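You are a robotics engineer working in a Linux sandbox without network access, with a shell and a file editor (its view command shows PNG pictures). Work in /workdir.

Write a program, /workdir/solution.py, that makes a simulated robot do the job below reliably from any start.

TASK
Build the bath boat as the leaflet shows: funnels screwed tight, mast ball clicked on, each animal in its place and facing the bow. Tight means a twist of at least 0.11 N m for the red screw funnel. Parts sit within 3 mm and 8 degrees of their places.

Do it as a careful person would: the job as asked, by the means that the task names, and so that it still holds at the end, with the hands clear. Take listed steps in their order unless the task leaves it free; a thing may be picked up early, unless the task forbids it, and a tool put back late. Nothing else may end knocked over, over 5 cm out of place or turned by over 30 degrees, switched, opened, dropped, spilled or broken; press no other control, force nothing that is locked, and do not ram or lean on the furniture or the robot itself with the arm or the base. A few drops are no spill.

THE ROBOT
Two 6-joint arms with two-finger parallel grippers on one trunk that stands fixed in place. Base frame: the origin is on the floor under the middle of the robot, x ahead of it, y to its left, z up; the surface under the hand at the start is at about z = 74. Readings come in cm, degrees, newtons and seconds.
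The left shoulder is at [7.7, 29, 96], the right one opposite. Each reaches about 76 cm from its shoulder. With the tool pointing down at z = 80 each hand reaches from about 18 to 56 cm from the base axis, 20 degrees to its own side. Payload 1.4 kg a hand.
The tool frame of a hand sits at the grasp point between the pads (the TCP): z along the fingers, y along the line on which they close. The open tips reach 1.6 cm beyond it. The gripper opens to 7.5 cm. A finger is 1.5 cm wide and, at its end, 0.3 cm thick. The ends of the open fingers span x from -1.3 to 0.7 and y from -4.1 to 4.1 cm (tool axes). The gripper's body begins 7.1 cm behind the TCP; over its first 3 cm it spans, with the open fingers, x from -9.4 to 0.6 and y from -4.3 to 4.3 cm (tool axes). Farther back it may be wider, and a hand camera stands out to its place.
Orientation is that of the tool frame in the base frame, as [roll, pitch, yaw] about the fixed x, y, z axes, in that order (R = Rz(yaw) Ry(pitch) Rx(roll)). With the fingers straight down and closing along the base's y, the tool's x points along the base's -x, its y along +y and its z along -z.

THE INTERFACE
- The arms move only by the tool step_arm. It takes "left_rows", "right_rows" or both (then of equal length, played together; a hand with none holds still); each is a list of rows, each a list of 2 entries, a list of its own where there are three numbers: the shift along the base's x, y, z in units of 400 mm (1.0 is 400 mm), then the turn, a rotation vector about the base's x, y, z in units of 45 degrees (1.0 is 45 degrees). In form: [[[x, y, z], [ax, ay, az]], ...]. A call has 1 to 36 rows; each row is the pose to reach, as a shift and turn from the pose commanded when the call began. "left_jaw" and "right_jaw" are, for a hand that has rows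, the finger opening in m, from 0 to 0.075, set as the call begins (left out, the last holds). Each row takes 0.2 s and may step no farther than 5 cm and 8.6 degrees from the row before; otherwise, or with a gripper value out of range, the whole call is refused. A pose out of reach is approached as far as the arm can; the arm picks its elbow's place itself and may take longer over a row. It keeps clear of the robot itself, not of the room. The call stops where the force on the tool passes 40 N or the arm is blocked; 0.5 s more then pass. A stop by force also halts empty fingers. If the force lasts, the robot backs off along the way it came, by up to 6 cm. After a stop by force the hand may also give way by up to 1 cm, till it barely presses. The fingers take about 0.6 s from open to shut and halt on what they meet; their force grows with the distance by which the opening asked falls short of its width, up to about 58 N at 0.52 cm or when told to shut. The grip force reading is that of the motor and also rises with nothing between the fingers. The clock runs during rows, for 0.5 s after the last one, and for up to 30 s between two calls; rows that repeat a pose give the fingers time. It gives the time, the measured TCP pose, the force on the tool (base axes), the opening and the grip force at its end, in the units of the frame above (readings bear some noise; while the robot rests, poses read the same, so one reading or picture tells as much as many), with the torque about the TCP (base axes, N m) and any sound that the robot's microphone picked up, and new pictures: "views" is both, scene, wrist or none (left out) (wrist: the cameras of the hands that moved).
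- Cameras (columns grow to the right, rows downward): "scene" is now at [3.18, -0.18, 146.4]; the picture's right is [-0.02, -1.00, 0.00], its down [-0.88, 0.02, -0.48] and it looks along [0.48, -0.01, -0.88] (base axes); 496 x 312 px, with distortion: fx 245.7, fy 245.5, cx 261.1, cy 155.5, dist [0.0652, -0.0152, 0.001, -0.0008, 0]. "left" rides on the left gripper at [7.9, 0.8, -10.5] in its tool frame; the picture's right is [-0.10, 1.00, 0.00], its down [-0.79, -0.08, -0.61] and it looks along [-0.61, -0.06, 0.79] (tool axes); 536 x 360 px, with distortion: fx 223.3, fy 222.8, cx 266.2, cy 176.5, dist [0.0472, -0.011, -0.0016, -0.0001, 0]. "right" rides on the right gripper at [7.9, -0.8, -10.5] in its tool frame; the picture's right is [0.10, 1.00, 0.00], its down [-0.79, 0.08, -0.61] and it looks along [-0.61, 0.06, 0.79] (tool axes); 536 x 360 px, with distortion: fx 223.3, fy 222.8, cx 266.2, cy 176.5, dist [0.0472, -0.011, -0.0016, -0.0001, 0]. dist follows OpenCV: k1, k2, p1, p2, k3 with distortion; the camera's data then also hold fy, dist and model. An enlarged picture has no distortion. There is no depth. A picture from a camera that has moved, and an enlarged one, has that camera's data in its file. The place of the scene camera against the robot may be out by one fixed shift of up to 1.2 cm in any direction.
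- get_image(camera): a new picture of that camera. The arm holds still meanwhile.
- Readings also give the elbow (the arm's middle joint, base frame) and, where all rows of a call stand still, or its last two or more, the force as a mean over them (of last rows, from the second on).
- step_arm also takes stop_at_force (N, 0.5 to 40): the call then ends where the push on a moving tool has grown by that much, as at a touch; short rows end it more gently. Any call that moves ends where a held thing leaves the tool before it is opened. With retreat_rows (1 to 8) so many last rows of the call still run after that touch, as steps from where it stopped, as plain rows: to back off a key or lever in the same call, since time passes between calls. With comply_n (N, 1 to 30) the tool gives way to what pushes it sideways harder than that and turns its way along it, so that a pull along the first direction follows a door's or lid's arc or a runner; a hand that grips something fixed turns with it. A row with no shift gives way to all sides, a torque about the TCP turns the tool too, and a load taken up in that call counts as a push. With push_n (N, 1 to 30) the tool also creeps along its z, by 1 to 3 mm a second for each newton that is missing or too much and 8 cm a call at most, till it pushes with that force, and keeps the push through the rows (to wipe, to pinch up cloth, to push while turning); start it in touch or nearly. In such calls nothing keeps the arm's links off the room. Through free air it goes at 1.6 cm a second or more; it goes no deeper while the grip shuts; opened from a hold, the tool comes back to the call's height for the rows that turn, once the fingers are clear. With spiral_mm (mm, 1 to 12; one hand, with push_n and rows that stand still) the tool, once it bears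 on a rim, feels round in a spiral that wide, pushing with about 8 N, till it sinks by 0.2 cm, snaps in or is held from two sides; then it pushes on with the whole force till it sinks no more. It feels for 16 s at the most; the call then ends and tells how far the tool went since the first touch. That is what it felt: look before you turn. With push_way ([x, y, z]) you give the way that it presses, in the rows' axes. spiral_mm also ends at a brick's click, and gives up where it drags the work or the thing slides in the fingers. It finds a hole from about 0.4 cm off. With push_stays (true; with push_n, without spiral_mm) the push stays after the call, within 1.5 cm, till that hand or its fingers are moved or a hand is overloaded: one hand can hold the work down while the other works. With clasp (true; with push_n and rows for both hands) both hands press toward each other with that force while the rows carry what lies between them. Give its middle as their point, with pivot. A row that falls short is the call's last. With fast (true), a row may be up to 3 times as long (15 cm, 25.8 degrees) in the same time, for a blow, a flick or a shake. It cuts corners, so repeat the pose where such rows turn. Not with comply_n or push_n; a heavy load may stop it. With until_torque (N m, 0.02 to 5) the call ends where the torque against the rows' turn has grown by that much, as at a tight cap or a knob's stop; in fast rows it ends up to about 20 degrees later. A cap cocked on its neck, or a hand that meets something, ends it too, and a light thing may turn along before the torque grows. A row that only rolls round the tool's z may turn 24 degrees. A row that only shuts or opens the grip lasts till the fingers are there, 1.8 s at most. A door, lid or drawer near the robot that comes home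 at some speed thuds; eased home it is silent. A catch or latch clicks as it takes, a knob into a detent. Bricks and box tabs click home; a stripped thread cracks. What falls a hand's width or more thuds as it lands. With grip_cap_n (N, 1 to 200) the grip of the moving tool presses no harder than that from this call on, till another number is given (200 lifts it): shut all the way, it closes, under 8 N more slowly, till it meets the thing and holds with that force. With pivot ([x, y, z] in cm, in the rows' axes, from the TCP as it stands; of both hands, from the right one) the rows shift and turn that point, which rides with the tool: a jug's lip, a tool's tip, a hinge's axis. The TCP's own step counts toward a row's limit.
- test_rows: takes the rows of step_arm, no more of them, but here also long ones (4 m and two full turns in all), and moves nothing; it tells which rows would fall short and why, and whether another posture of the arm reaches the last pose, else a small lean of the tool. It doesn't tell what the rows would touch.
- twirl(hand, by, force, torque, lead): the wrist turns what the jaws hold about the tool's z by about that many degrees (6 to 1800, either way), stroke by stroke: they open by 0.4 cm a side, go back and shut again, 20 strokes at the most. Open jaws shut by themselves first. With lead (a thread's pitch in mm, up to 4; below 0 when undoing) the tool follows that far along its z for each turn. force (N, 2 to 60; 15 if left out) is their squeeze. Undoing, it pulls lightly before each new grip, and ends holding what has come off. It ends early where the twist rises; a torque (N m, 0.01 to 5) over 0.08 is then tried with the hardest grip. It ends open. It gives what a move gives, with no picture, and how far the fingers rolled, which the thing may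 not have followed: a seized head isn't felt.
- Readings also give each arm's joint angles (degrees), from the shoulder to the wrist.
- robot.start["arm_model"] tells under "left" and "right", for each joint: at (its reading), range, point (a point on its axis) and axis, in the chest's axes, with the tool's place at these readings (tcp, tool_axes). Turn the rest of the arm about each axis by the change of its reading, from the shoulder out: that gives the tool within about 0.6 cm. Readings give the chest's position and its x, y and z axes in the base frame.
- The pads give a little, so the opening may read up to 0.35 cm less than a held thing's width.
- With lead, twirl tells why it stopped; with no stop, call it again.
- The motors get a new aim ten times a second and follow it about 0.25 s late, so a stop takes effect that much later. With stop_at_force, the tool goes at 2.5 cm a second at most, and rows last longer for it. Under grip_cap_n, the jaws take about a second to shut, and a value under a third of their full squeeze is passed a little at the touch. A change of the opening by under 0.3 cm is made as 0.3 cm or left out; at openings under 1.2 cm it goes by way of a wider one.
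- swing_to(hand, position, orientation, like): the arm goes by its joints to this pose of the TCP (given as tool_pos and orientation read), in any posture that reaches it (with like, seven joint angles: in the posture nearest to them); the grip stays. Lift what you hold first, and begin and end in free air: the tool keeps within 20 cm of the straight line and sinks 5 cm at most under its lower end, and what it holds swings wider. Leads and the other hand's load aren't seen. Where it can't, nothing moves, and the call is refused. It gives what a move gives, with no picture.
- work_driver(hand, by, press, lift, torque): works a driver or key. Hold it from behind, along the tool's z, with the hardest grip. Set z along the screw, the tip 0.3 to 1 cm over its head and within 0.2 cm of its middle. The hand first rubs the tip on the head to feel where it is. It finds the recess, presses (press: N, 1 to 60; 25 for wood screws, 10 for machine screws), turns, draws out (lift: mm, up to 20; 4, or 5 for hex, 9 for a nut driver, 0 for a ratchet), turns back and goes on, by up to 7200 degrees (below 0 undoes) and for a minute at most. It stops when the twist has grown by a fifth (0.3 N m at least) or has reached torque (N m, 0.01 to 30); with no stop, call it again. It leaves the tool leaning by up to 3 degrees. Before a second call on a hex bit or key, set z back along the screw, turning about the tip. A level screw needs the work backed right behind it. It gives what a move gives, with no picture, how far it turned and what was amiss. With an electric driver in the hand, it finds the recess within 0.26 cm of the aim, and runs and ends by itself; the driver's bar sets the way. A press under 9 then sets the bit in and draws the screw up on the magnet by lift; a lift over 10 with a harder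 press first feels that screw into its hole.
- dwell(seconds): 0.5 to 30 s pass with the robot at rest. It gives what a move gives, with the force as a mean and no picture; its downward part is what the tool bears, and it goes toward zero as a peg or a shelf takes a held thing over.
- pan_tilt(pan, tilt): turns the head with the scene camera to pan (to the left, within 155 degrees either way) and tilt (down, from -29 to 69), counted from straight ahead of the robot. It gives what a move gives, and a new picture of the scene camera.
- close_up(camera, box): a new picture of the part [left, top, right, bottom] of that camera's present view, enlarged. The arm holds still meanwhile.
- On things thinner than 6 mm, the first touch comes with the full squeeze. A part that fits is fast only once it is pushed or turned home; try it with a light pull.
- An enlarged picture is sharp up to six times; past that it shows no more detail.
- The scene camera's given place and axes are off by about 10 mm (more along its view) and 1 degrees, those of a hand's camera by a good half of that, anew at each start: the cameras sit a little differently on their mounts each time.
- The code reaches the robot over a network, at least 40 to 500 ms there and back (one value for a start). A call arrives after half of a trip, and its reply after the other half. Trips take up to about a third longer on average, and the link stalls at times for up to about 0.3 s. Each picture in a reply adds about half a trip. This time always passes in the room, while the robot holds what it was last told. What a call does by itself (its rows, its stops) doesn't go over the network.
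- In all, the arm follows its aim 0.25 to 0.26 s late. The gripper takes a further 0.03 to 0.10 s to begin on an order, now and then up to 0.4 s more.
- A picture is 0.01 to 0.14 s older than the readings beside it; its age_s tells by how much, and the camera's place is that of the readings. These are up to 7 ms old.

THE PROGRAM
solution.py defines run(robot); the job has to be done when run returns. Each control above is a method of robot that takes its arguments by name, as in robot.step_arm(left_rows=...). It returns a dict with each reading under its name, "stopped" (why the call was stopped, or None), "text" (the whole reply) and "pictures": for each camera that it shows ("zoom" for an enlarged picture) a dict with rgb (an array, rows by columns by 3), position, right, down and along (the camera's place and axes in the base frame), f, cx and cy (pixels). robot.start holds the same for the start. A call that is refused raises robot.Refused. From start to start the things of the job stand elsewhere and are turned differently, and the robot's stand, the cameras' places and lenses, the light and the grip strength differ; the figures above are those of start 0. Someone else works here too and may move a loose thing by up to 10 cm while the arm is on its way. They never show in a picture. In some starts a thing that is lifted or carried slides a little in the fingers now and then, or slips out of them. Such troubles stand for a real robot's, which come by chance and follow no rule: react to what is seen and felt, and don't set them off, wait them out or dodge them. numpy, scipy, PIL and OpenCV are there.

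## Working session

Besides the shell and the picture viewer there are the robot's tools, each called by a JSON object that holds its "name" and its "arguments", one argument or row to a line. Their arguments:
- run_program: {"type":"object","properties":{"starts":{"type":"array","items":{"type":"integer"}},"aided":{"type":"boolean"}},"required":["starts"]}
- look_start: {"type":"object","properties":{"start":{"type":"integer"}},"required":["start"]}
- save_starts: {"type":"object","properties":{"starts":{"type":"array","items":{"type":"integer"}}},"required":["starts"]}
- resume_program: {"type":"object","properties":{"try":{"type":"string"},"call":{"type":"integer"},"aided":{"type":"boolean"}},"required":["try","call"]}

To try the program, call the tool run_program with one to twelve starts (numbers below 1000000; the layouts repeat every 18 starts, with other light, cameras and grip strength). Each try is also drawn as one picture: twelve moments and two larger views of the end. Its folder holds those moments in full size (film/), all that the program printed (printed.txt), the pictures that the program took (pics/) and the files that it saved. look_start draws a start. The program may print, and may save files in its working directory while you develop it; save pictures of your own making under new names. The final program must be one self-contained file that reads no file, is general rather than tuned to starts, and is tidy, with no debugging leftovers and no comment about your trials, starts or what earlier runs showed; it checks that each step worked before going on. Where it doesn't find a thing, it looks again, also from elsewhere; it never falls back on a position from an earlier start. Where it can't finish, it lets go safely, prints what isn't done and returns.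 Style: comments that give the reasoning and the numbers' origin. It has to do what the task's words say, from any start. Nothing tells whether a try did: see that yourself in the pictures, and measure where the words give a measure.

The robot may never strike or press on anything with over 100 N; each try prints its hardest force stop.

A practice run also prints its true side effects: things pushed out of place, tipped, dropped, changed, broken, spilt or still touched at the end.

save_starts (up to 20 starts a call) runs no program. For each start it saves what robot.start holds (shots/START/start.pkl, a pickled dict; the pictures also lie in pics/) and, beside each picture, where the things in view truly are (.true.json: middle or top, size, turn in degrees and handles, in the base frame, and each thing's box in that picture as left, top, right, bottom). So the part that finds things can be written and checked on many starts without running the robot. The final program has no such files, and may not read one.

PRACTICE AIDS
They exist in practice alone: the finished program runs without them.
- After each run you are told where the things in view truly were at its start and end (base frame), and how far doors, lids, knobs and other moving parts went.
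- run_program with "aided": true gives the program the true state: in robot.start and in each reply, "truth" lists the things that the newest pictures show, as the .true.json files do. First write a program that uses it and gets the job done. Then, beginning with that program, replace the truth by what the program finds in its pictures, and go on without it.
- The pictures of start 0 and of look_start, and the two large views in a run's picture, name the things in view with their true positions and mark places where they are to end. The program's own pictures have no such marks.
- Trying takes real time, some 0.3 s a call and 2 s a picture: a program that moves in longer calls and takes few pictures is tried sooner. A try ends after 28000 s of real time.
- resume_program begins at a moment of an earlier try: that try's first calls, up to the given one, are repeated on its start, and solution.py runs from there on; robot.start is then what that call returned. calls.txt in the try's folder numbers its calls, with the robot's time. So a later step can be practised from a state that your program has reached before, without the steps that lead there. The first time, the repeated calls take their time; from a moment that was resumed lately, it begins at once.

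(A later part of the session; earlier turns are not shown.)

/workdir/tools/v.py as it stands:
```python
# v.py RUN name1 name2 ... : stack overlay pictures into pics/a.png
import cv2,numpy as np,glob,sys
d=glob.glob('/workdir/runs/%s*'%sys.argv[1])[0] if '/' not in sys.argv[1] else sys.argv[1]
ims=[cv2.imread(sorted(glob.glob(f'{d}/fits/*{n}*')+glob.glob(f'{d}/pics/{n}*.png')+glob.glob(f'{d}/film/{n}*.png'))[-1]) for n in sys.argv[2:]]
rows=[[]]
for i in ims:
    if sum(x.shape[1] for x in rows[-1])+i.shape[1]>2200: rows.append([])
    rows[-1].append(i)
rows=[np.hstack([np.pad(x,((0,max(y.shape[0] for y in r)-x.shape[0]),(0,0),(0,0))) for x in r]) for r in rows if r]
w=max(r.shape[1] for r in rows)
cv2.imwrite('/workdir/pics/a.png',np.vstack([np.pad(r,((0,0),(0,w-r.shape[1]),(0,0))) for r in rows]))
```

```bash
cd /workdir; cat src/40_vision.py
```

```text
# --------------------------------------------------------------------------
# Fitting shapes to pictures
# --------------------------------------------------------------------------

def spread(shift=0.0, turn=0.0):
    """Covariance of a pose from standard deviations (cm, degrees), one or three of each."""
    sd = np.concatenate([np.broadcast_to(shift, 3), np.radians(np.broadcast_to(turn, 3))])
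    return np.diag(np.maximum(sd, 1e-5) ** 2)


def about_point(doubt, lever):
    """A doubt given about a point, as that of a frame whose origin lies lever from the point."""
    M = np.eye(6)
    M[:3, 3:] = np.cross(np.eye(3), lever).T
    return M @ doubt @ M.T


class Frame:
    """A pose relative to a parent; a thing is a frame that has a shape."""

    def __init__(self, local, parent=None, shape=None):
        self.local, self.parent, self.shape = local.copy(), parent, shape

    @property
    def T(self):
        return self.local if self.parent is None else self.parent.T @ self.local

    def lineage(self):
        return [self] + ([] if self.parent is None else self.parent.lineage())


def colour_features(rgb):
    """Log brightness and two chroma axes (red-green, yellow-blue) that ignore the lighting."""
    r, g, b = rgb[..., 0], rgb[..., 1], rgb[..., 2]
    grey = (r + g + b) / 3 + 8
    return np.stack([0.6 * np.log(grey), (r - g) / grey * 0.71, (r + g - 2 * b) / grey * 0.41], -1)


PAINT_FEATURES = colour_features(np.array(list(PAINTS.values()), np.float32))


def paint_match(features, paint):
    """0 to 1: how well the chroma suits the paint. Gloss and shade change the saturation
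    much more than the hue, so the saturation is judged more loosely."""
    wanted = PAINT_FEATURES[paint][..., 1:]
    strength = np.linalg.norm(wanted, axis=-1)
    way = unit(wanted)
    along = features[..., 1] * way[..., 0] + features[..., 2] * way[..., 1]
    across = features[..., 1] * way[..., 1] - features[..., 2] * way[..., 0]
    off = np.where(strength < 0.01, np.hypot(features[..., 1], features[..., 2]), across)
    loose = np.where(paint == PAINT['stripes'], 0.6, 0.07 + 0.33 * strength)
    return np.exp(-0.5 * (((along - strength) / loose) ** 2 + (off / (0.07 + 0.08 * strength)) ** 2))


class Picture:
    """An undistorted, colour-balanced picture whose camera rides on a frame."""

    def __init__(self, data, frame, balance):
        rgb = data['rgb'].astype(np.float32)
        self.f, self.centre = float(data['f']), np.array([data['cx'], data['cy']], float)
        if data.get('dist') is not None:
            ideal = np.array([[self.f, 0, data['cx']], [0, self.f, data['cy']], [0, 0, 1]])
            real = ideal.copy()
            real[1, 1] = data.get('fy', self.f)
            maps = cv2.initUndistortRectifyMap(real, np.array(data['dist'], float), None, ideal,
                                               rgb.shape[1::-1], cv2.CV_32FC1)
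            rgb = cv2.remap(rgb, *maps, cv2.INTER_CUBIC, borderMode=cv2.BORDER_REPLICATE)
        self.rgb = cv2.GaussianBlur(np.clip(rgb, 0, 255) * balance.astype(np.float32), (0, 0), 0.7)
        self.size = np.array(rgb.shape[1::-1])
        self.frame = frame

    def pixels(self, points):
        """Pixels of points given in the camera's axes."""
        return points[..., :2] / np.maximum(points[..., 2:], 0.5) * self.f + self.centre

    def project(self, points):
        return self.pixels(apply(inverse(self.frame.T), points))

    def on_plane(self, pixel, z):
        T = self.frame.T
        pixel = np.asarray(pixel, float)
        way = np.concatenate([(pixel - self.centre) / self.f, np.ones(pixel.shape[:-1] + (1,))], -1) @ T[:3, :3].T
        return T[:3, 3] + way * (z - T[2, 3]) / np.minimum(way[..., 2:], -1e-3)

    def colours(self, pixels):
        pixels = pixels.astype(np.float32)
        return cv2.remap(self.rgb, pixels[..., 0], pixels[..., 1], cv2.INTER_LINEAR,
                         borderMode=cv2.BORDER_REPLICATE)


def camera_pose(data):
    u, _, v = np.linalg.svd(np.column_stack([data['right'], data['down'], data['along']]))
    return pose(data['position'], u @ v)


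def colour_balance(rgb):
    """Channel gains that make the many nearly grey pixels (table, walls) truly grey."""
    pixels = rgb[::3, ::3].reshape(-1, 3).astype(float)
    pixels = pixels[(pixels.mean(1) > 50) & (np.ptp(pixels, axis=1) < 0.3 * pixels.mean(1))]
    return 1 / np.median(pixels / pixels.mean(1, keepdims=True), 0) if len(pixels) else np.ones(3)


def cast(picture, things, pixels):
    """All the front faces that cover these pixels: pixel index, depth, paint, thing index."""
    view = inverse(picture.frame.T)
    hits = [(np.zeros(0, int), np.zeros(0), np.zeros(0, int), np.zeros(0, int))]
    low, high = pixels.min(0), pixels.max(0)
    for number, thing in enumerate(things):
        V = apply(view @ thing.T, thing.shape.vertices)
        P = picture.pixels(V)
        if np.any(P.min(0) > high) or np.any(P.max(0) < low):
            continue
        corners, depth = P[thing.shape.triangles], V[thing.shape.triangles, 2]
        u, v = corners[:, 1] - corners[:, 0], corners[:, 2] - corners[:, 0]
        area = u[:, 0] * v[:, 1] - u[:, 1] * v[:, 0]
        a, b = corners.min(1), corners.max(1)
        front = np.flatnonzero((area < -1e-6) & (depth.min(1) > 1) & (a < high).all(1) & (b > low).all(1))
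        near = np.flatnonzero((pixels > P.min(0)).all(1) & (pixels < P.max(0)).all(1))
        x, y = pixels[near, :1], pixels[near, 1:]
        i, k = np.nonzero((x >= a[front, 0]) & (x <= b[front, 0]) & (y >= a[front, 1]) & (y <= b[front, 1]))
        i, k = near[i], front[k]
        d = pixels[i] - corners[k, 0]
        s = (d[:, 0] * v[k, 1] - d[:, 1] * v[k, 0]) / area[k]
        t = (u[k, 0] * d[:, 1] - u[k, 1] * d[:, 0]) / area[k]
        inside = (s >= 0) & (t >= 0) & (s + t <= 1)
        i, k, s, t = i[inside], k[inside], s[inside], t[inside]
        z = 1 / ((1 - s - t) / depth[k, 0] + s / depth[k, 1] + t / depth[k, 2])
        hits.append((i, z, thing.shape.face_paint[k], np.full(len(i), number)))
    return [np.concatenate(column) for column in zip(*hits)]


def nearest_paint(count, index, depth, paint):
    result = np.full(count, PAINT['table'])
    order = np.argsort(-depth)
    result[index[order]] = paint[order]
    return result


class Outline:
    """Points on the visible edges of one thing in one picture, and where they were found."""

    def __init__(self, picture, thing, scenery, most=260):
        self.picture, self.thing = picture, thing
        shape, T = thing.shape, inverse(picture.frame.T) @ thing.T
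        ends = apply(T, shape.vertices)[shape.edges]
        facing = np.einsum('efk,ek->ef', shape.normals @ T[:3, :3].T, unit(ends[:, 0]))
        front = facing < 0
        crease = shape.sharp & (facing.max(1) < -0.12)
        border = (front[:, 0] != front[:, 1]) | (shape.sharp & front.any(1) & (facing.min(1) < -0.12) & ~crease
                                                 & (np.ptp(facing, axis=1) > 1e-6))
        P = picture.pixels(ends)
        chosen = np.flatnonzero((crease | border) & (ends[:, :, 2].min(1) > 1)
                                & (P.max(1) > 0).all(1) & (P.min(1) < picture.size).all(1))
        spans = np.linalg.norm(P[chosen, 1] - P[chosen, 0], axis=1)
        total = np.concatenate([[0], np.cumsum(spans)])
        stations = np.arange(1.5, total[-1], max(3.0, total[-1] / (8 * most)))
        k = np.searchsorted(total, stations) - 1
        edge, share = chosen[k], (stations - total[k]) / spans[k]
        points = ends[edge, 0] + share[:, None] * (ends[edge, 1] - ends[edge, 0])
        pixels = picture.pixels(points)
        keep = np.flatnonzero((pixels > 4).all(1) & (pixels < picture.size - 5).all(1))
        keep = keep[np.linspace(0, len(keep) - 1, min(len(keep), 2 * most)).astype(int)]
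        edge, share, points, pixels = edge[keep], share[keep], points[keep], pixels[keep]
        way = unit(P[edge, 1] - P[edge, 0])
        # The normal points from the better-seen face (inside) to what lies beyond the edge.
        first = facing[edge, 0] <= facing[edge, 1]
        normal = np.column_stack([-way[:, 1], way[:, 0]]) * np.where(first, 1, -1)[:, None]
        inside = shape.paints[edge, np.where(first, 0, 1)]
        outside = shape.paints[edge, np.where(first, 1, 0)]
        n = len(edge)
        hidden = np.zeros(n, bool)
        if n:
            probes = np.vstack([pixels + 0.3 * normal, pixels + 2.5 * normal, pixels - 2.5 * normal])
            i, z, paint, owner = cast(picture, scenery, probes)
            own = owner == scenery.index(thing)
            margin = np.where(own, 0.06, 0.1) + np.where(i < n, 1.5, 9) * z / picture.f
            hidden[i[(z < points[i % n, 2] - margin) & ((i < n) | ~own)] % n] = True
            beyond = (i >= n) & (i < 2 * n)
            outside = np.where(crease[edge], outside, nearest_paint(n, i[beyond] - n, z[beyond], paint[beyond]))
        keep = ~hidden & (inside != PAINT['any'])
        self.edge, self.share, self.normal = edge[keep], share[keep], normal[keep]
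        self.inside, self.outside = inside[keep], outside[keep]
        self.points = apply(inverse(T), points[keep])
        self.faint, self.border = self.inside == self.outside, ~crease[self.edge]
        self.round = ~shape.sharp[self.edge]
        self.found, self.weight = pixels[keep], np.zeros(keep.sum())
        self.scale = picture.f / np.median(points[keep, 2]) if keep.any() else 1.0   # pixels a cm
        self.reach = 3

    def search(self, distance):
        """Look that far (cm) along each normal for the step that best suits the paints on its two sides."""
        reach = self.reach = int(np.clip(distance * self.scale, 3, 36))
        pixels = self.picture.project(apply(self.thing.T, self.points))
        t = np.arange(-reach - 3, reach + 4, dtype=float)
        line = pixels[:, None] + t[None, :, None] * self.normal[:, None]
        beside = self.normal[:, None, ::-1] * (1, -1)
        rgb = sum(self.picture.colours(line + k * beside) for k in (-1, 0, 1)) / 3
        features = colour_features(rgb)
        step = features[:, 2:-4] - features[:, 4:-2]
        size = np.linalg.norm(step, axis=2)
        expected = (PAINT_FEATURES[self.inside] - PAINT_FEATURES[self.outside]) * (0.5, 1, 1)
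        agreement = np.einsum('ntk,nk->nt', step, unit(expected))
        striped = (self.inside == PAINT['stripes']) | (self.outside == PAINT['stripes'])
        agreement[striped] = np.maximum(agreement[striped], 0.5 * size[striped])
        score = np.maximum(agreement, 0) + 0.15 * size
        # Between faces of one paint only the shading differs; grain alone makes steps of 0.02.
        score = np.where(self.faint[:, None], size ** 2 / (size ** 2 + 0.04 ** 2), score / (score + 0.1))
        # Steel takes on the colours around it, and so does the rim of a glossy, round part.
        deeper = colour_features(self.picture.colours(line[:, 3:-3] - 0.25 * self.scale * self.normal[:, None]))
        mirror = np.where((self.inside == PAINT['steel'])[:, None], 0.7,
                          0.4 * self.round[:, None] * paint_match(deeper, self.inside[:, None]))
        score *= 0.08 + np.maximum(paint_match(features[:, :-6], self.inside[:, None]), mirror)
        score *= 0.35 + 0.65 * paint_match(features[:, 6:], self.outside[:, None])
        score *= np.exp(-0.5 * (t[3:-3] / (1.2 * reach)) ** 2)
        # The edge itself is at the nearest peak of the plain gradient: chroma would bias it.
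        gradient = np.linalg.norm(rgb[:, 2:] - rgb[:, :-2], axis=2)
        rows = np.arange(len(pixels))
        best = score.argmax(1)
        quality = score[rows, best]
        k = best + 1 + np.stack([gradient[rows, best + j] for j in (1, 2, 3)]).argmax(0)
        a, b, c = gradient[rows, k - 1], gradient[rows, k], gradient[rows, k + 1]
        offset = t[k + 1] + np.clip(0.5 * (a - c) / np.minimum(a - 2 * b + c, -1e-6), -0.6, 0.6)
        self.found = pixels + offset[:, None] * self.normal
        self.weight = np.clip((quality - 0.12) / 0.35, 0, 1) * ((b >= a) & (b >= c))
        self.weight *= np.where(self.faint, 0.5 if distance < 0.35 or reach <= 5 else 0.1, 1.0)

    def residuals(self):
        """Pixels from each point to its edge, the points, and how a shift of them tells on it."""
        world = apply(self.thing.T, self.points)
        C = self.picture.frame.T
        X = apply(inverse(C), world)
        r = np.sum((self.found - self.picture.pixels(X)) * self.normal, 1)
        slope = np.column_stack([self.normal, -np.sum(self.normal * X[:, :2], 1) / X[:, 2]])
        return r, world, slope * (self.picture.f / X[:, 2:]) @ C[:3, :3].T

    def tolerance(self):
        """Pixels by which a true edge may be off: noise, and 0.15 mm of error in the shape."""
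        return math.hypot(0.45, 0.015 * self.scale)


class Fit:
    """Moves frames till the things' edges lie on those of the pictures."""

    def __init__(self, doubts, views, reaches, most=260):
        """doubts: the frames that may move, each with its covariance in its parent's axes.
        views: rows of (pictures, things, other things that may hide them).
        reaches: how far (cm) edges are looked for in each round."""
        pairs = [(picture, thing, list(dict.fromkeys([*things, *others])))
                 for pictures, things, others in views for picture in pictures for thing in things]
        self.doubts, self.free = doubts, list(doubts)
        self.prior = [frame.local for frame in self.free]
        for reach in reaches:
            self.outlines = [Outline(*pair, most) for pair in pairs]
            self.outlines = [outline for outline in self.outlines if len(outline.points) > 3]
            pairs = [pair for pair in pairs if any(pair[:2] == (o.picture, o.thing) for o in self.outlines)]
            for repeat in range(2):
                for outline in self.outlines:
                    outline.search(reach)
                for share in (1.0, 0.5, 0.3)[repeat:]:
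                    self._step(share)

    def undo(self):
        for frame, prior in zip(self.free, self.prior):
            frame.local = prior

    def equations(self, outline, width):
        r, world, slope = outline.residuals()
        sigma = outline.tolerance()
        weight = outline.weight / (1 + (r / max(width * 0.6, 1.3 * sigma)) ** 2) ** 2
        # Errors along an outline are shared, so it counts as 40 independent points at most.
        weight *= min(1.0, 40 / len(r)) / sigma ** 2
        J = np.zeros((len(r), 6 * len(self.free)))
        of_thing, of_camera = outline.thing.lineage(), outline.picture.frame.lineage()
        for n, frame in enumerate(self.free):
            sign = (frame in of_thing) - (frame in of_camera)
            if sign:
                axes = np.eye(3) if frame.parent is None else frame.parent.T[:3, :3]
                J[:, 6 * n:6 * n + 3] = sign * slope @ axes
                J[:, 6 * n + 3:6 * n + 6] = sign * np.cross(world - frame.T[:3, 3], slope) @ axes
        return J, r, weight

    def prior_equations(self):
        H, g = np.zeros((6 * len(self.free),) * 2), np.zeros(6 * len(self.free))
        for n, (frame, prior) in enumerate(zip(self.free, self.prior)):
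            block = slice(6 * n, 6 * n + 6)
            H[block, block] = np.linalg.inv(self.doubts[frame])
            g[block] = H[block, block] @ difference(prior, frame.local)
        return H, g

    def _step(self, share):
        H, g = self.prior_equations()
        for outline in self.outlines:
            J, r, weight = self.equations(outline, share * outline.reach)
            # Blur or the model may make a whole outline too wide: that much is not read as depth.
            rim = weight * outline.border
            wider = J.T @ rim / (rim.sum() + (0.7 * outline.tolerance()) ** -2)
            H += J.T @ (J * weight[:, None]) - np.outer(wider, J.T @ rim)
            g += J.T @ (r * weight) - wider * (rim @ r)
        self.information = H
        for frame, d in zip(self.free, np.linalg.solve(H, g).reshape(-1, 6)):
            frame.local = nudged(frame.local, d)

    def doubt(self, frame):
        n = 6 * self.free.index(frame)
        return np.linalg.inv(self.information)[n:n + 6, n:n + 6]

    def support(self, thing):
        """The share of the thing's clear edges that were found in place, and their number."""
        good = count = 0.0
        for outline in self.outlines:
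            if outline.thing is thing:
                worth = np.where(outline.faint, 0.15, 1.0)
                close = np.abs(outline.residuals()[0]) < 2.5 * outline.tolerance()
                good += np.sum(worth * (close & (outline.weight > 0.2)))
                count += worth.sum()
        return good / max(count, 8.0), count


def seek(picture, thing, others, radius, yaws=(0,), grain=0.12):
    """Coarse search: slides the thing's outline over the picture, within radius (cm) of where
    it is thought to be and turned by each of the yaws. Gives (score, pose), the best first."""
    start = thing.local.copy()
    middle = thing.shape.vertices.mean(0)
    pivot = apply(start, (0, 0, middle[2]))
    distance = length(apply(thing.T, middle) - picture.frame.T[:3, 3])
    step = max(1.0, grain * picture.f / distance)
    small = cv2.resize(picture.rgb, None, fx=1 / step, fy=1 / step, interpolation=cv2.INTER_AREA)
    n = int(radius * picture.f / distance / step) + 1
    features = np.pad(colour_features(small), ((n + 3, n + 3), (n + 3, n + 3), (0, 0)), mode='edge')
    matches, results = {}, []
    scenery = [thing] + [other for other in others if other is not thing]
    penalty = 1 - 0.1 * np.add.outer(*[np.linspace(-1, 1, 2 * n + 1, dtype=np.float32) ** 2] * 2)
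    for yaw in yaws:
        thing.local = upright(*pivot, yaw) @ pose(-pivot) @ start
        outline = Outline(picture, thing, scenery, 45)
        clear = np.flatnonzero(~outline.faint)
        if len(clear) < 8:
            continue
        total = np.zeros((2 * n + 1, 2 * n + 1), np.float32)
        for k in clear:
            inside, outside = outline.inside[k], outline.outside[k]
            if (inside, outside) not in matches:
                way = unit((PAINT_FEATURES[inside] - PAINT_FEATURES[outside]) * (0.5, 1, 1))
                matches[inside, outside] = (paint_match(features, inside).astype(np.float32),
                                            (features @ way).astype(np.float32))
            match, contrast = matches[inside, outside]
            a, b = [np.s_[y:y + 2 * n + 1, x:x + 2 * n + 1] for x, y in
                    (np.rint((outline.found[k] + 0.5) / step + 2.5 + s * outline.normal[k]).astype(int)
                     for s in (-1.2, 1.2))]
            rise = np.maximum(contrast[a] - contrast[b], 0)
            total += match[a] * rise / (rise + 0.1)
        total *= penalty / len(clear)
        y, x = np.unravel_index(total.argmax(), total.shape)
        here = apply(thing.T, middle)
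        there = picture.on_plane(picture.project(here) + step * np.array([x - n, y - n]), here[2])
        results.append((float(total[y, x]), shifted(thing.T, there - here)))
    thing.local = start
    return sorted(results, key=lambda result: -result[0])
```

```bash
cd /workdir; for s in 22 19 24 27; do echo "## $s"; awk '/===== 3 ballast/,/===== 4 deck/' runs/027_start$s/log.txt | grep -v "load\|attempt" | cut -c1-150 | head -24; done
```

```text
## 22
 249  365 ===== 3 ballast
 254  376 refind ballast 0.92 [-0.21  0.28  0.  ] [ 0.   0.  -0.8] 0.01
 258  383 grip ballast left 3.56 tilt 45.00 miss [-0.16  0.07  0.04] width 5.00 4.95 [ 9. 65. 49. 26. 29. 29.]
 261  385 stopover ballast [40.72 33.   74.  ] y105.0 l0.0 14.38 3.54
 264  398 observer right -0.11 [ 44.  63.  45.   8. -27. -14.]
 278  414 confirm ballast [-0.03 -0.67  0.01] 0.01 -0.14 0.91
 283  430 refind ballast 0.73 [-0.15  0.01 -0.  ] [-0.  0.  0.] 0.02
 287  438 grip ballast left 2.45 tilt 11.99 miss [0.01 0.09 0.05] width 2.20 2.16 [-7. 40. 92. 49. -9. 66.]
 293  448 observer right -1.03 [-12.  -9. 124.  51. -53. -78.]
 299  456 measure ballast [-0.16  0.13  1.19] 0.38 0.50 ['0.74', '0.69'] drift [-0.03 -0.23 -0.19] [-0.06  0.07 -0.06]
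 304  459 measure ballast [-0.22 -0.09  1.12] 0.50 0.27 ['0.71', '0.76'] drift [-0.01 -0.26 -0.21] [-0.11  0.09 -0.17]
 309  462 measure ballast [ 0.05 -0.08  1.33] 0.09 0.04 ['0.65', '0.73'] drift [-0.05 -0.26 -0.2 ] [-0.11  0.1  -0.25]
 310  464 try ballast 0 [0.3  0.02 0.79] 0.49 -0.29 entry 0.80 aside [0. 0.] [0. 0.]
 314  464 measure ballast [0.31 0.05 0.79] 0.72 0.21 ['0.74', '0.72'] drift [-0.05 -0.26 -0.18] [-0.14  0.13 -0.31]
 315  467 try ballast 1 [ 0.07 -0.01  0.74] 0.68 -0.30 entry 0.80 aside [-0.09 -0.01] [-0.  0.]
 319  467 measure ballast [0.17 0.09 0.81] 1.39 -0.45 ['0.72', '0.75'] drift [-0.08 -0.34 -0.13] [-0.13  0.17 -0.34]
 320  470 try ballast 2 [-0.06 -0.11  0.57] 0.24 -0.03 entry 0.80 aside [-0.15 -0.04] [ 0. -0.]
 324  470 measure ballast [-0.36 -0.04  0.45] 0.38 0.61 ['0.69', '0.65'] drift [-0.03 -0.15 -0.2 ] [-0.14  0.1  -0.41]
 325  473 try ballast 3 [0.17 0.02 0.71] 0.34 0.12 entry 0.80 aside [-0.05 -0.03] [0.02 0.02]
 329  473 measure ballast [0.32 0.   0.74] 0.75 -0.32 ['0.73', '0.69'] drift [-0.03 -0.25 -0.18] [-0.15  0.12 -0.42]
 330  476 try ballast 4 [-0.09 -0.25  0.75] 0.22 -0.07 entry 0.80 aside [-0.14 -0.02] [-0.04 -0.01]
 334  476 measure ballast [-0.38 -0.31  0.69] 0.80 -0.24 ['0.74', '0.69'] drift [-0.07 -0.1  -0.18] [-0.15  0.05 -0.47]
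 335  479 try ballast 5 [0.16 0.03 0.74] 0.55 0.03 entry 0.80 aside [-0.04  0.07] [ 0.04 -0.03]
 339  479 measure ballast [0.32 0.01 0.72] 0.43 0.34 ['0.72', '0.66'] drift [-0.09 -0.21 -0.21] [-0.16  0.09 -0.49]
## 19
 184  270 ===== 3 ballast
 189  280 refind ballast 0.86 [ 0.12 -0.14  0.  ] [ 0.   0.  -0.2] 0.01
 193  287 grip ballast left 2.41 tilt 37.99 miss [ 0.23 -0.1   0.12] width 2.20 2.18 [-7. 58. 59. 36. 26. 45.]
 196  289 stopover ballast [44.65 39.   74.  ] y0.0 l0.0 inf 3.67
 199  301 observer right -0.20 [ 51.  59.  41.  32. -23. -19.]
 213  317 confirm ballast [0.65 0.25 0.  ] 0.03 -0.09 0.89
 218  332 refind ballast 0.98 [-0.28 -0.29  0.  ] [ 0.   0.  -0.3] 0.03
 222  339 grip ballast left 2.81 tilt 0.03 miss [-0.08 -0.11 -0.07] width 5.00 4.96 [ 17.  44.  82.  55.  -1. -69.]
 228  351 observer right -1.28 [ -1.  17.  97.  45. -36. -55.]
 234  358 measure ballast [-0.36  0.2   1.29] 0.43 0.03 ['0.90', '0.85'] drift [ 0.08  0.05 -0.14] [-0.03  0.1   0.03]
 239  361 measure ballast [0.15 0.01 1.62] 0.32 0.03 ['0.90', '0.86'] drift [ 0.13  0.06 -0.08] [-0.01  0.11  0.07]
 244  364 measure ballast [-0.13 -0.05  1.26] 0.70 0.11 ['0.91', '0.83'] drift [ 0.11  0.05 -0.08] [-0.03  0.09  0.06]
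 245  367 try ballast 0 [-0.17 -0.33  0.85] 1.03 -0.37 entry 0.80 aside [0. 0.] [0. 0.]
 249  367 measure ballast [-0.22 -0.38  0.83] 1.01 -0.43 ['0.90', '0.80'] drift [ 0.05  0.08 -0.09] [-0.05  0.08  0.03]
 250  370 try ballast 1 [0.1  0.17 0.83] 0.61 -0.13 entry 0.80 aside [0.07 0.1 ] [-0.  0.]
 254  370 measure ballast [0.14 0.21 0.86] 0.87 -0.15 ['0.88', '0.80'] drift [ 0.1   0.04 -0.07] [-0.06  0.08  0.  ]
 255  373 try ballast 2 [-0.02  0.08  0.55] 0.48 -0.15 entry 0.80 aside [0.03 0.04] [ 0. -0.]
 259  373 measure ballast [-0.03  0.08  0.48] 0.69 0.21 ['0.91', '0.74'] drift [ 0.11  0.12 -0.11] [-0.03  0.07  0.04]
 260  375 down ballast [-0.07 -0.03  0.1 ] 0.28 -0.08
 266  378 locate ballast [ 1.39 -0.19  0.54] y0.3 l5.9 0.64 hull 0.77 [33.78 -5.39 74.  ] y-89.7 l0.0
 266  378 locate ballast [ 1.4  -0.18  0.54] y0.3 l5.8 0.86 hull 0.76 [33.78 -5.39 74.  ] y-89.7 l0.0
 266  378 confirm ballast [-0.1  -0.18  0.09] 5.76 0.26 0.86
 267  384 CHECKPOINT 4 call 267
 267  384 ===== 4 deck
## 24
 217  320 ===== 3 ballast
 222  328 refind ballast 0.98 [-0.03  0.17 -0.  ] [ 0.  -0.  -0.6] 0.00
 226  336 grip ballast left 2.71 tilt 0.00 miss [-0.07 -0.05 -0.14] width 5.00 4.95 [-13.  53.  65.  64.   1. -39.]
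 232  346 observer right -1.78 [  1.  37.  63.  79. -53. -92.]
 238  355 measure ballast [-0.15  0.09  1.43] 0.52 0.11 ['0.96', '0.83'] drift [ 0.    0.08 -0.15] [-0.05  0.1   0.08]
 243  358 measure ballast [-0.17  0.07  1.34] 0.51 -0.01 ['0.94', '0.82'] drift [ 0.05  0.07 -0.11] [-0.07  0.12  0.11]
 248  361 measure ballast [-0.02 -0.07  1.33] 0.28 -0.16 ['0.94', '0.84'] drift [ 0.04  0.03 -0.1 ] [-0.02  0.07  0.09]
 249  364 try ballast 0 [0.23 0.03 0.86] 0.60 -0.15 entry 0.80 aside [0. 0.] [0. 0.]
 253  364 measure ballast [0.18 0.01 0.85] 0.80 0.05 ['0.96', '0.78'] drift [ 0.05  0.04 -0.12] [-0.02  0.07  0.08]
 254  367 try ballast 1 [-0.07 -0.35  0.83] 1.41 -0.45 entry 0.80 aside [-0.05 -0.  ] [-0.  0.]
 258  367 measure ballast [-0.04 -0.41  0.82] 1.02 -0.76 ['0.94', '0.78'] drift [-0.04  0.05 -0.13] [-0.04  0.09  0.09]
 259  370 try ballast 2 [0.13 0.14 0.85] 0.33 -0.07 entry 0.80 aside [-0.04  0.1 ] [ 0. -0.]
 263  370 measure ballast [0.11 0.19 0.86] 0.37 0.02 ['0.95', '0.76'] drift [ 0.02  0.04 -0.12] [-0.06  0.08  0.06]
 264  373 try ballast 3 [0.1  0.08 0.51] 0.23 -0.29 entry 0.80 aside [-0.07  0.04] [0.02 0.02]
 268  373 measure ballast [0.09 0.06 0.49] 0.36 -0.17 ['0.98', '0.77'] drift [-0.01  0.06 -0.13] [-0.06  0.08  0.04]
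 269  375 down ballast [ 0.01 -0.07  0.29] 0.25 -0.17
 275  378 locate ballast [1.54 0.02 0.45] y-0.3 l0.6 0.88 hull 0.72 [33.92 -4.88 74.  ] y-89.0 l0.0
 275  378 confirm ballast [0.04 0.02 0.  ] 0.62 -0.26 0.88
 276  386 CHECKPOINT 4 call 276
 276  386 ===== 4 deck
## 27
 188  324 ===== 3 ballast
 196  342 refind ballast 0.95 [-0.1   0.08  0.  ] [0.  0.  0.1] 0.00
 200  351 grip ballast right 2.69 tilt 0.00 miss [0.11 0.03 0.08] width 5.00 4.97 [ 54.  65.  41.  78.  -0. -56.]
 204  354 boat 0.58 52
 206  364 observer left -1.70 [-25.  39.  68.  89.  52. 106.]
 213  375 measure ballast [ 0.13 -0.12  1.58] 0.83 0.06 ['0.92', '0.77'] drift [-0.16 -0.01 -0.03] [ 0.12 -0.03 -0.  ]
 218  380 measure ballast [0.02 0.12 1.54] 0.07 -0.07 ['0.91', '0.78'] drift [-0.14  0.05  0.02] [ 0.11 -0.08 -0.03]
 219  384 try ballast 0 [0.01 0.17 0.85] 0.29 -0.17 entry 0.80 aside [0. 0.] [0. 0.]
 223  384 measure ballast [0.03 0.13 0.86] 0.44 -0.11 ['0.87', '0.78'] drift [-0.16  0.05  0.04] [ 0.09 -0.09 -0.06]
 224  388 try ballast 1 [-0.04  0.07  0.82] 0.15 -0.12 entry 0.80 aside [-0.01 -0.04] [-0.  0.]
 228  388 measure ballast [-0.07  0.08  0.85] 1.02 0.06 ['0.88', '0.76'] drift [-0.16  0.07  0.06] [ 0.06 -0.11 -0.09]
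 229  393 try ballast 2 [-0.03 -0.09  0.25] 0.24 0.05 entry 0.80 aside [ 0.01 -0.06] [ 0. -0.]
 233  393 measure ballast [-0.02 -0.11  0.21] 0.33 0.12 ['0.91', '0.68'] drift [-0.18  0.07  0.03] [ 0.06 -0.11 -0.11]
 234  396 down ballast [ 0.02 -0.17  0.31] 0.04 0.12
 240  399 locate ballast [ 1.52 -0.08  0.48] y-0.3 l0.4 0.87 hull 0.66 [ 34.48 -16.94  74.  ] y-88.5 l0.0
 240  399 confirm ballast [ 0.02 -0.08  0.03] 0.36 -0.32 0.87
 242  410 CHECKPOINT 4 call 242
 242  410 ===== 4 deck
```

```bash
cd /workdir; sed -n 1,75p src/25_shapes.py; python tools/v.py runs/027_start22 0309_measure 0314_measure 0319_measure
```

```text
# --------------------------------------------------------------------------
# The parts' shapes (cm), measured in close-up pictures. Each stands on z = 0;
# on the boat x points to the bow and y to port.
# --------------------------------------------------------------------------

POSTS = (-10.2, -4.8)                                   # x of the hull's two posts
SOCKETS = {'fox': (0.1, 2.8), 'lion': (0.1, -2.8), 'giraffe': (9.7, 0.0)}
FUR = {'fox': 'orange', 'lion': 'tan', 'giraffe': 'yellow'}   # also the colour of its socket
MAST_X = 4.8
DECK_TOP, SOCKET_DEPTH, PEG = 1.40, 1.0, 0.90            # PEG: height of a body's square neck peg
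FORWARD = about('y', 90)      # takes a shape's axis to x
SIDEWAYS = about('x', 90)     # takes a shape's y to z


def boat_outline(port_side):
    half = np.array(port_side, float)
    return np.vstack([half * (1, -1), half[-2::-1]])


GUNWALE = boat_outline([(-14, 6), (2.93, 6), (7.49, 5.19), (11.28, 3.20), (14, 0)])


def hull_shape():
    keel = boat_outline([(-14, 5.04), (1.79, 5.04), (5.80, 4.07), (8.67, 2.33), (11.05, 0)])
    wall = boat_outline([(1, -1), (-0.1, -1), (-0.3, -1), (-0.7, -0.8), (-1.4, 0)]) * 0.45
    s = Shape().loft([level(keel, 0), level(GUNWALE, 4.5), level(GUNWALE + wall, 4.5), level(keel + wall, 0.45)],
                     'blue')
    s.sharp[3 * len(keel):4 * len(keel)] = False
    for x in POSTS:
        s.lathe([(0.49, 0.2), (0.49, 11.97), (0.29, 12.30)], 'blue', pose((x, 0, 0)), 24)
    for y in (2.7, -3.9):
        for side, end in ((-1, -18.5), (1, -14)):
            cheek = [(end, 2.78), (-16.8 + side * 0.45, 2.78), (-16.8 + side * 0.45, 4.08),
                     (-16.8 + side * 0.73, 4.5), (end, 4.5)]
            s.prism(np.array(cheek[::-side]), y, y + 1.2, 'blue', pose(R=SIDEWAYS))
        s.prism(rectangle(4.5, 1.13, -16.25, 2.215), y, y + 1.2, 'blue', pose(R=SIDEWAYS))
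    middle, long, wide, rib, stub, top = 1.50, 5.20, 2.40, 0.30, 1.38, 1.25   # the ballast's cradle
    for sx in (1, -1):
        s.prism(rectangle(rib, wide + 2 * rib, middle + sx * (long + rib) / 2), 0.4, top, 'blue')
        for sy in (1, -1):
            s.prism(rectangle(stub, rib, middle + sx * (long - stub) / 2, sy * (wide + rib) / 2), 0.4, top, 'blue')
    return s


def deck_shape():
    top = DECK_TOP
    s = Shape().prism(GUNWALE, 0, top, 'cream').mark(circle(1.46, MAST_X), top, 'shade', 'cream')
    for side in (1, -1):
        s.prism(rectangle(15.95, 0.46, -5.50, side * 5.61), top, 2.8, 'white')
    for x in POSTS:
        s.mark(circle(0.57, x), top, 'shade', 'cream')
    frame, socket = 3.07, 1.90
    for animal, place in SOCKETS.items():
        s.mark(rectangle(frame, frame, *place), top + 0.01, FUR[animal], 'cream', filled=True)
        s.mark(rectangle(socket, socket, *place), top + 0.02, 'shade', FUR[animal], filled=True)
    return s


def cabin_shape():
    long, wide = 8.77, 5.17
    s = Shape().prism(rectangle(long, wide, radius=0.54), 0, 4, 'white')
    for x in (-2.7, 2.7):
        s.mark(circle(0.57, x), 4, 'shade', 'white')
    for yaw in (0, 90, 180, 270):
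        T = upright(0, 0, 2.33, yaw) @ pose(R=FORWARD)
        wall = (wide if yaw % 180 else long) / 2
        for y in np.array([-1, 0, 1] if yaw % 180 else [0]) * 2.60:
            s.mark(circle(0.86, 0, y, 24), wall + 0.04, 'yellow', 'white', T)
            s.mark(circle(0.58, 0, y, 24), wall + 0.08, 'navy', 'yellow', T)
    return s


def roof_shape():
    s = Shape().prism(rectangle(9.6, 5.8, radius=0.86), 0, 1, 'green')
    for x in (-2.7, 2.7):
```

View /workdir/pics/a.png

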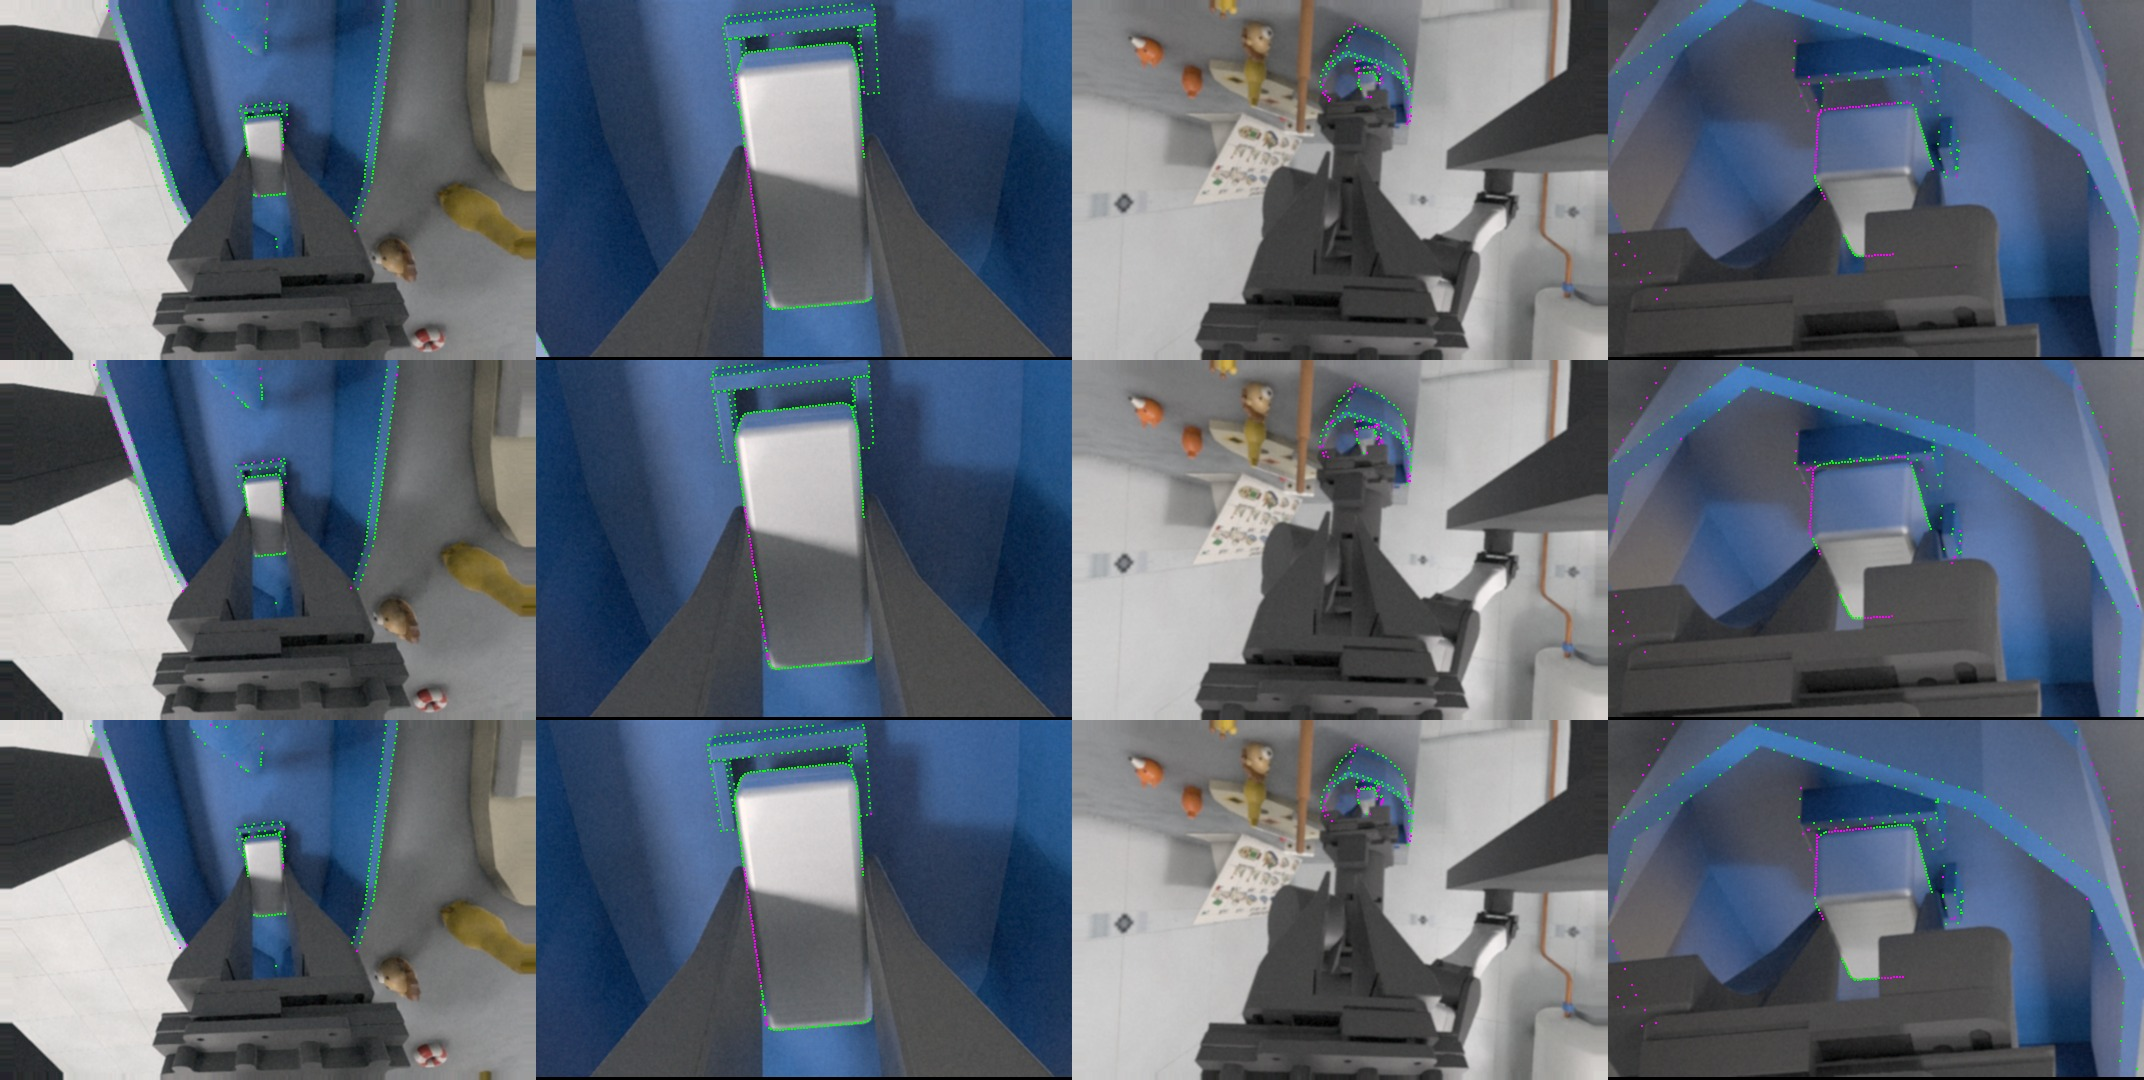

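```bash
cd /workdir; python - <<'E'
import re,glob,collections
T=collections.defaultdict(list)
for d in sorted(glob.glob('runs/02[67]_start*')):
    name=None
    for l in open(d+'/log.txt'):
        if '=====' in l: name=' '.join(l.split()[4:]); T[name].append(0)
        elif ' try ' in l: T[name][-1]+=1
for k,v in T.items(): print(k,[x for x in v if x])
E
awk '/===== 15 lion body/,/TROUBLE/' runs/027_start23/log.txt | grep -v "load\|attempt" | cut -c1-170 | head -50
```

```text
setup []
hull []
wheel [1, 1, 1, 2, 1, 1, 1, 1, 1]
ballast [8, 4, 3, 6, 27, 8, 4, 3, 3]
deck [1, 1, 1, 1, 1, 1, 1, 1]
cabin [1, 1, 1, 1, 1, 1, 2]
roof [1, 2, 1, 1, 1, 1, 3]
funnel [1, 1, 1, 1, 1, 1, 1, 1, 1, 1]
mast [1, 1, 1, 1, 1, 1]
buoy [1, 1, 1, 1, 1, 1, 1, 2, 1, 1, 1]
pennant [1, 1, 1, 1, 1, 3]
ball [1, 6, 1, 1, 1]
giraffe body [1, 1, 1, 1, 1]
lion body [19, 5, 12, 1, 1]
fox body [1, 1, 1, 15]
giraffe head [1, 1, 1]
lion head [1, 1, 1]
fox head [5, 1, 1]
1136 2128 ===== 15 lion body
1142 2142 refind lion body 0.90 [-0.13 -0.24  0.  ] [-0.   0.  -1.1] 0.01
1146 2152 grip lion body right 4.34 tilt 21.99 miss [ 0.06 -0.02 -0.07] width 2.80 2.69 [-15.  66.  44.  85. -19.  58.]
1153 2171 observer left -0.76 [ -3. -16. 123.  75.  50.  97.]
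1159 2181 measure lion body [ 0.1  -0.08  1.85] 0.69 0.27 ['0.60', '0.76', '0.00'] drift [ 0.11 -0.18 -0.17] [0.02 0.02 0.01]
1164 2187 measure lion body [-0.08  0.09  1.9 ] 0.26 0.45 ['0.61', '0.76', '0.00'] drift [ 0.15 -0.16 -0.1 ] [ 0.02  0.03 -0.01]
1165 2194 try lion body 0 [-0.07  0.1   0.89] 0.42 -0.20 entry 1.00 aside [0. 0.] [0. 0.]
1169 2194 measure lion body [0.05 0.38 0.83] 4.03 0.75 ['0.50', '0.69', '0.00'] drift [ 0.17 -0.16 -0.07] [-0.    0.03 -0.02]
1170 2200 try lion body 1 [0.04 0.17 0.79] 0.92 0.02 entry 1.00 aside [-0.02 -0.1 ] [-0.  0.]
1174 2200 measure lion body [0.15 0.56 0.62] 7.72 -5.79 ['0.59', '0.68', '0.00'] drift [ 0.15 -0.22 -0.32] [-0.08  0.01 -0.04]
1175 2206 try lion body 2 [-0.11 -0.24  0.79] 0.36 -0.11 entry 1.00 aside [-0.06 -0.2 ] [ 0. -0.]
1179 2206 measure lion body [-0.31 -0.82  1.14] 10.11 -8.24 ['0.57', '0.74', '0.00'] drift [ 0.19 -0.11 -0.09] [-0.04  0.02 -0.05]
1180 2212 try lion body 3 [-0.08 -0.01  0.96] 1.74 -2.81 entry 1.00 aside [ 0.03 -0.1 ] [0.02 0.02]
1184 2212 measure lion body [-0.04 -0.01  0.96] 2.08 10.10 ['0.56', '0.69', '0.00'] drift [ 0.19 -0.12 -0.09] [-0.05  0.02 -0.07]
1185 2218 try lion body 4 [-0.36 -0.04  1.05] 0.74 0.14 entry 1.00 aside [ 0.05 -0.09] [-0.04 -0.01]
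1189 2218 measure lion body [-0.38 -0.05  1.05] 0.61 0.15 ['0.56', '0.70', '0.00'] drift [ 0.18 -0.09 -0.11] [-0.09 -0.01 -0.08]
1190 2224 try lion body 5 [ 0.02 -0.04  0.44] 0.21 -0.10 entry 1.00 aside [ 0.15 -0.08] [ 0.04 -0.03]
1194 2224 measure lion body [0.13 0.52 0.44] 9.76 -0.55 ['0.56', '0.68', '0.00'] drift [ 0.09 -0.02 -0.13] [-0.11 -0.01 -0.11]
1195 2230 try lion body 6 [ 0.05 -0.13  0.87] 0.29 -0.17 entry 1.00 aside [ 0.13 -0.18] [-0.02  0.06]
1199 2230 measure lion body [0.03 0.03 0.91] 1.32 0.66 ['0.51', '0.79', '0.00'] drift [ 0.19 -0.06 -0.09] [-0.1  -0.01 -0.1 ]
1200 2236 try lion body 7 [ 0.05 -0.18  0.96] 0.58 -0.19 entry 1.00 aside [ 0.11 -0.17] [-0.03 -0.06]
1204 2236 measure lion body [-0.08 -0.89  0.83] 13.17 -0.92 ['0.45', '0.76', '0.00'] drift [ 0.18 -0.03 -0.1 ] [-0.12 -0.02 -0.13]
1205 2243 try lion body 8 [0.03 0.   0.45] 0.39 0.24 entry 1.00 aside [ 0.13 -0.07] [0.07 0.03]
1209 2243 measure lion body [0.17 0.21 0.52] 4.86 6.56 ['0.47', '0.72', '0.00'] drift [ 0.07  0.02 -0.16] [-0.13 -0.03 -0.15]
1210 2249 try lion body 9 [-0.08  0.    0.87] 0.70 0.06 entry 1.00 aside [ 0.1  -0.12] [-0.07  0.03]
1214 2249 measure lion body [-0.36  0.68  1.03] 13.78 -0.07 ['0.57', '0.70', '0.00'] drift [ 0.19 -0.04 -0.11] [-0.13 -0.03 -0.12]
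1215 2256 try lion body 10 [ 0.17 -0.37  0.94] 0.33 -0.01 entry 1.00 aside [ 0.18 -0.22] [ 0.04 -0.08]
1219 2256 measure lion body [ 0.48 -0.79  0.57] 4.18 -4.75 ['0.45', '0.74', '0.00'] drift [ 0.17  0.01 -0.07] [-0.15 -0.05 -0.15]
1220 2262 try lion body 11 [ 0.06 -0.14  0.4 ] 0.07 0.12 entry 1.00 aside [ 0.08 -0.12] [0.03 0.09]
1224 2262 measure lion body [-0.01 -0.16  0.36] 0.98 -0.53 ['0.54', '0.75', '0.00'] drift [ 0.19 -0.02 -0.08] [-0.13 -0.03 -0.16]
1225 2266 down lion body [-0.02  0.13  0.25] 0.88 0.06
1229 2266 measure lion body [0.   0.16 0.22] 0.99 0.37 ['0.52', '0.69', '0.00'] drift [ 0.23 -0.04 -0.07] [-0.14 -0.02 -0.17]
1230 2272 down lion body [-0.19 -0.06  0.48] 0.66 -0.07
1234 2272 measure lion body [-0.27 -0.11  0.47] 0.94 -0.01 ['0.55', '0.75', '0.00'] drift [ 0.25 -0.04 -0.04] [-0.13 -0.01 -0.16]
1235 2278 down lion body [-0.05  0.01  0.21] 0.59 -0.09
1239 2278 measure lion body [-0.05  0.03  0.13] 0.95 0.02 ['0.57', '0.72', '0.00'] drift [ 0.26 -0.07 -0.07] [-0.14 -0.01 -0.16]
1245 2286 locate lion body [ 0.04 -2.5   0.57] y0.1 l0.7 0.27 hull 0.20 [33.69  4.54 74.  ] y-98.5 l0.0
1245 2286 locate lion body [ 0.08 -2.54  0.36] y0.0 l0.7 0.22 hull 0.19 [33.68  4.55 74.  ] y-98.5 l0.0
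1245 2286 locate lion body [ 0.14 -2.77  1.35] y-0.9 l3.0 0.17 hull 0.20 [33.68  4.55 74.  ] y-98.5 l0.0
1245 2286 confirm lion body [-0.06  0.3   0.17] 0.72 0.06 0.27
1245 2286 TROUBLE the lion body isn't where it was put
```

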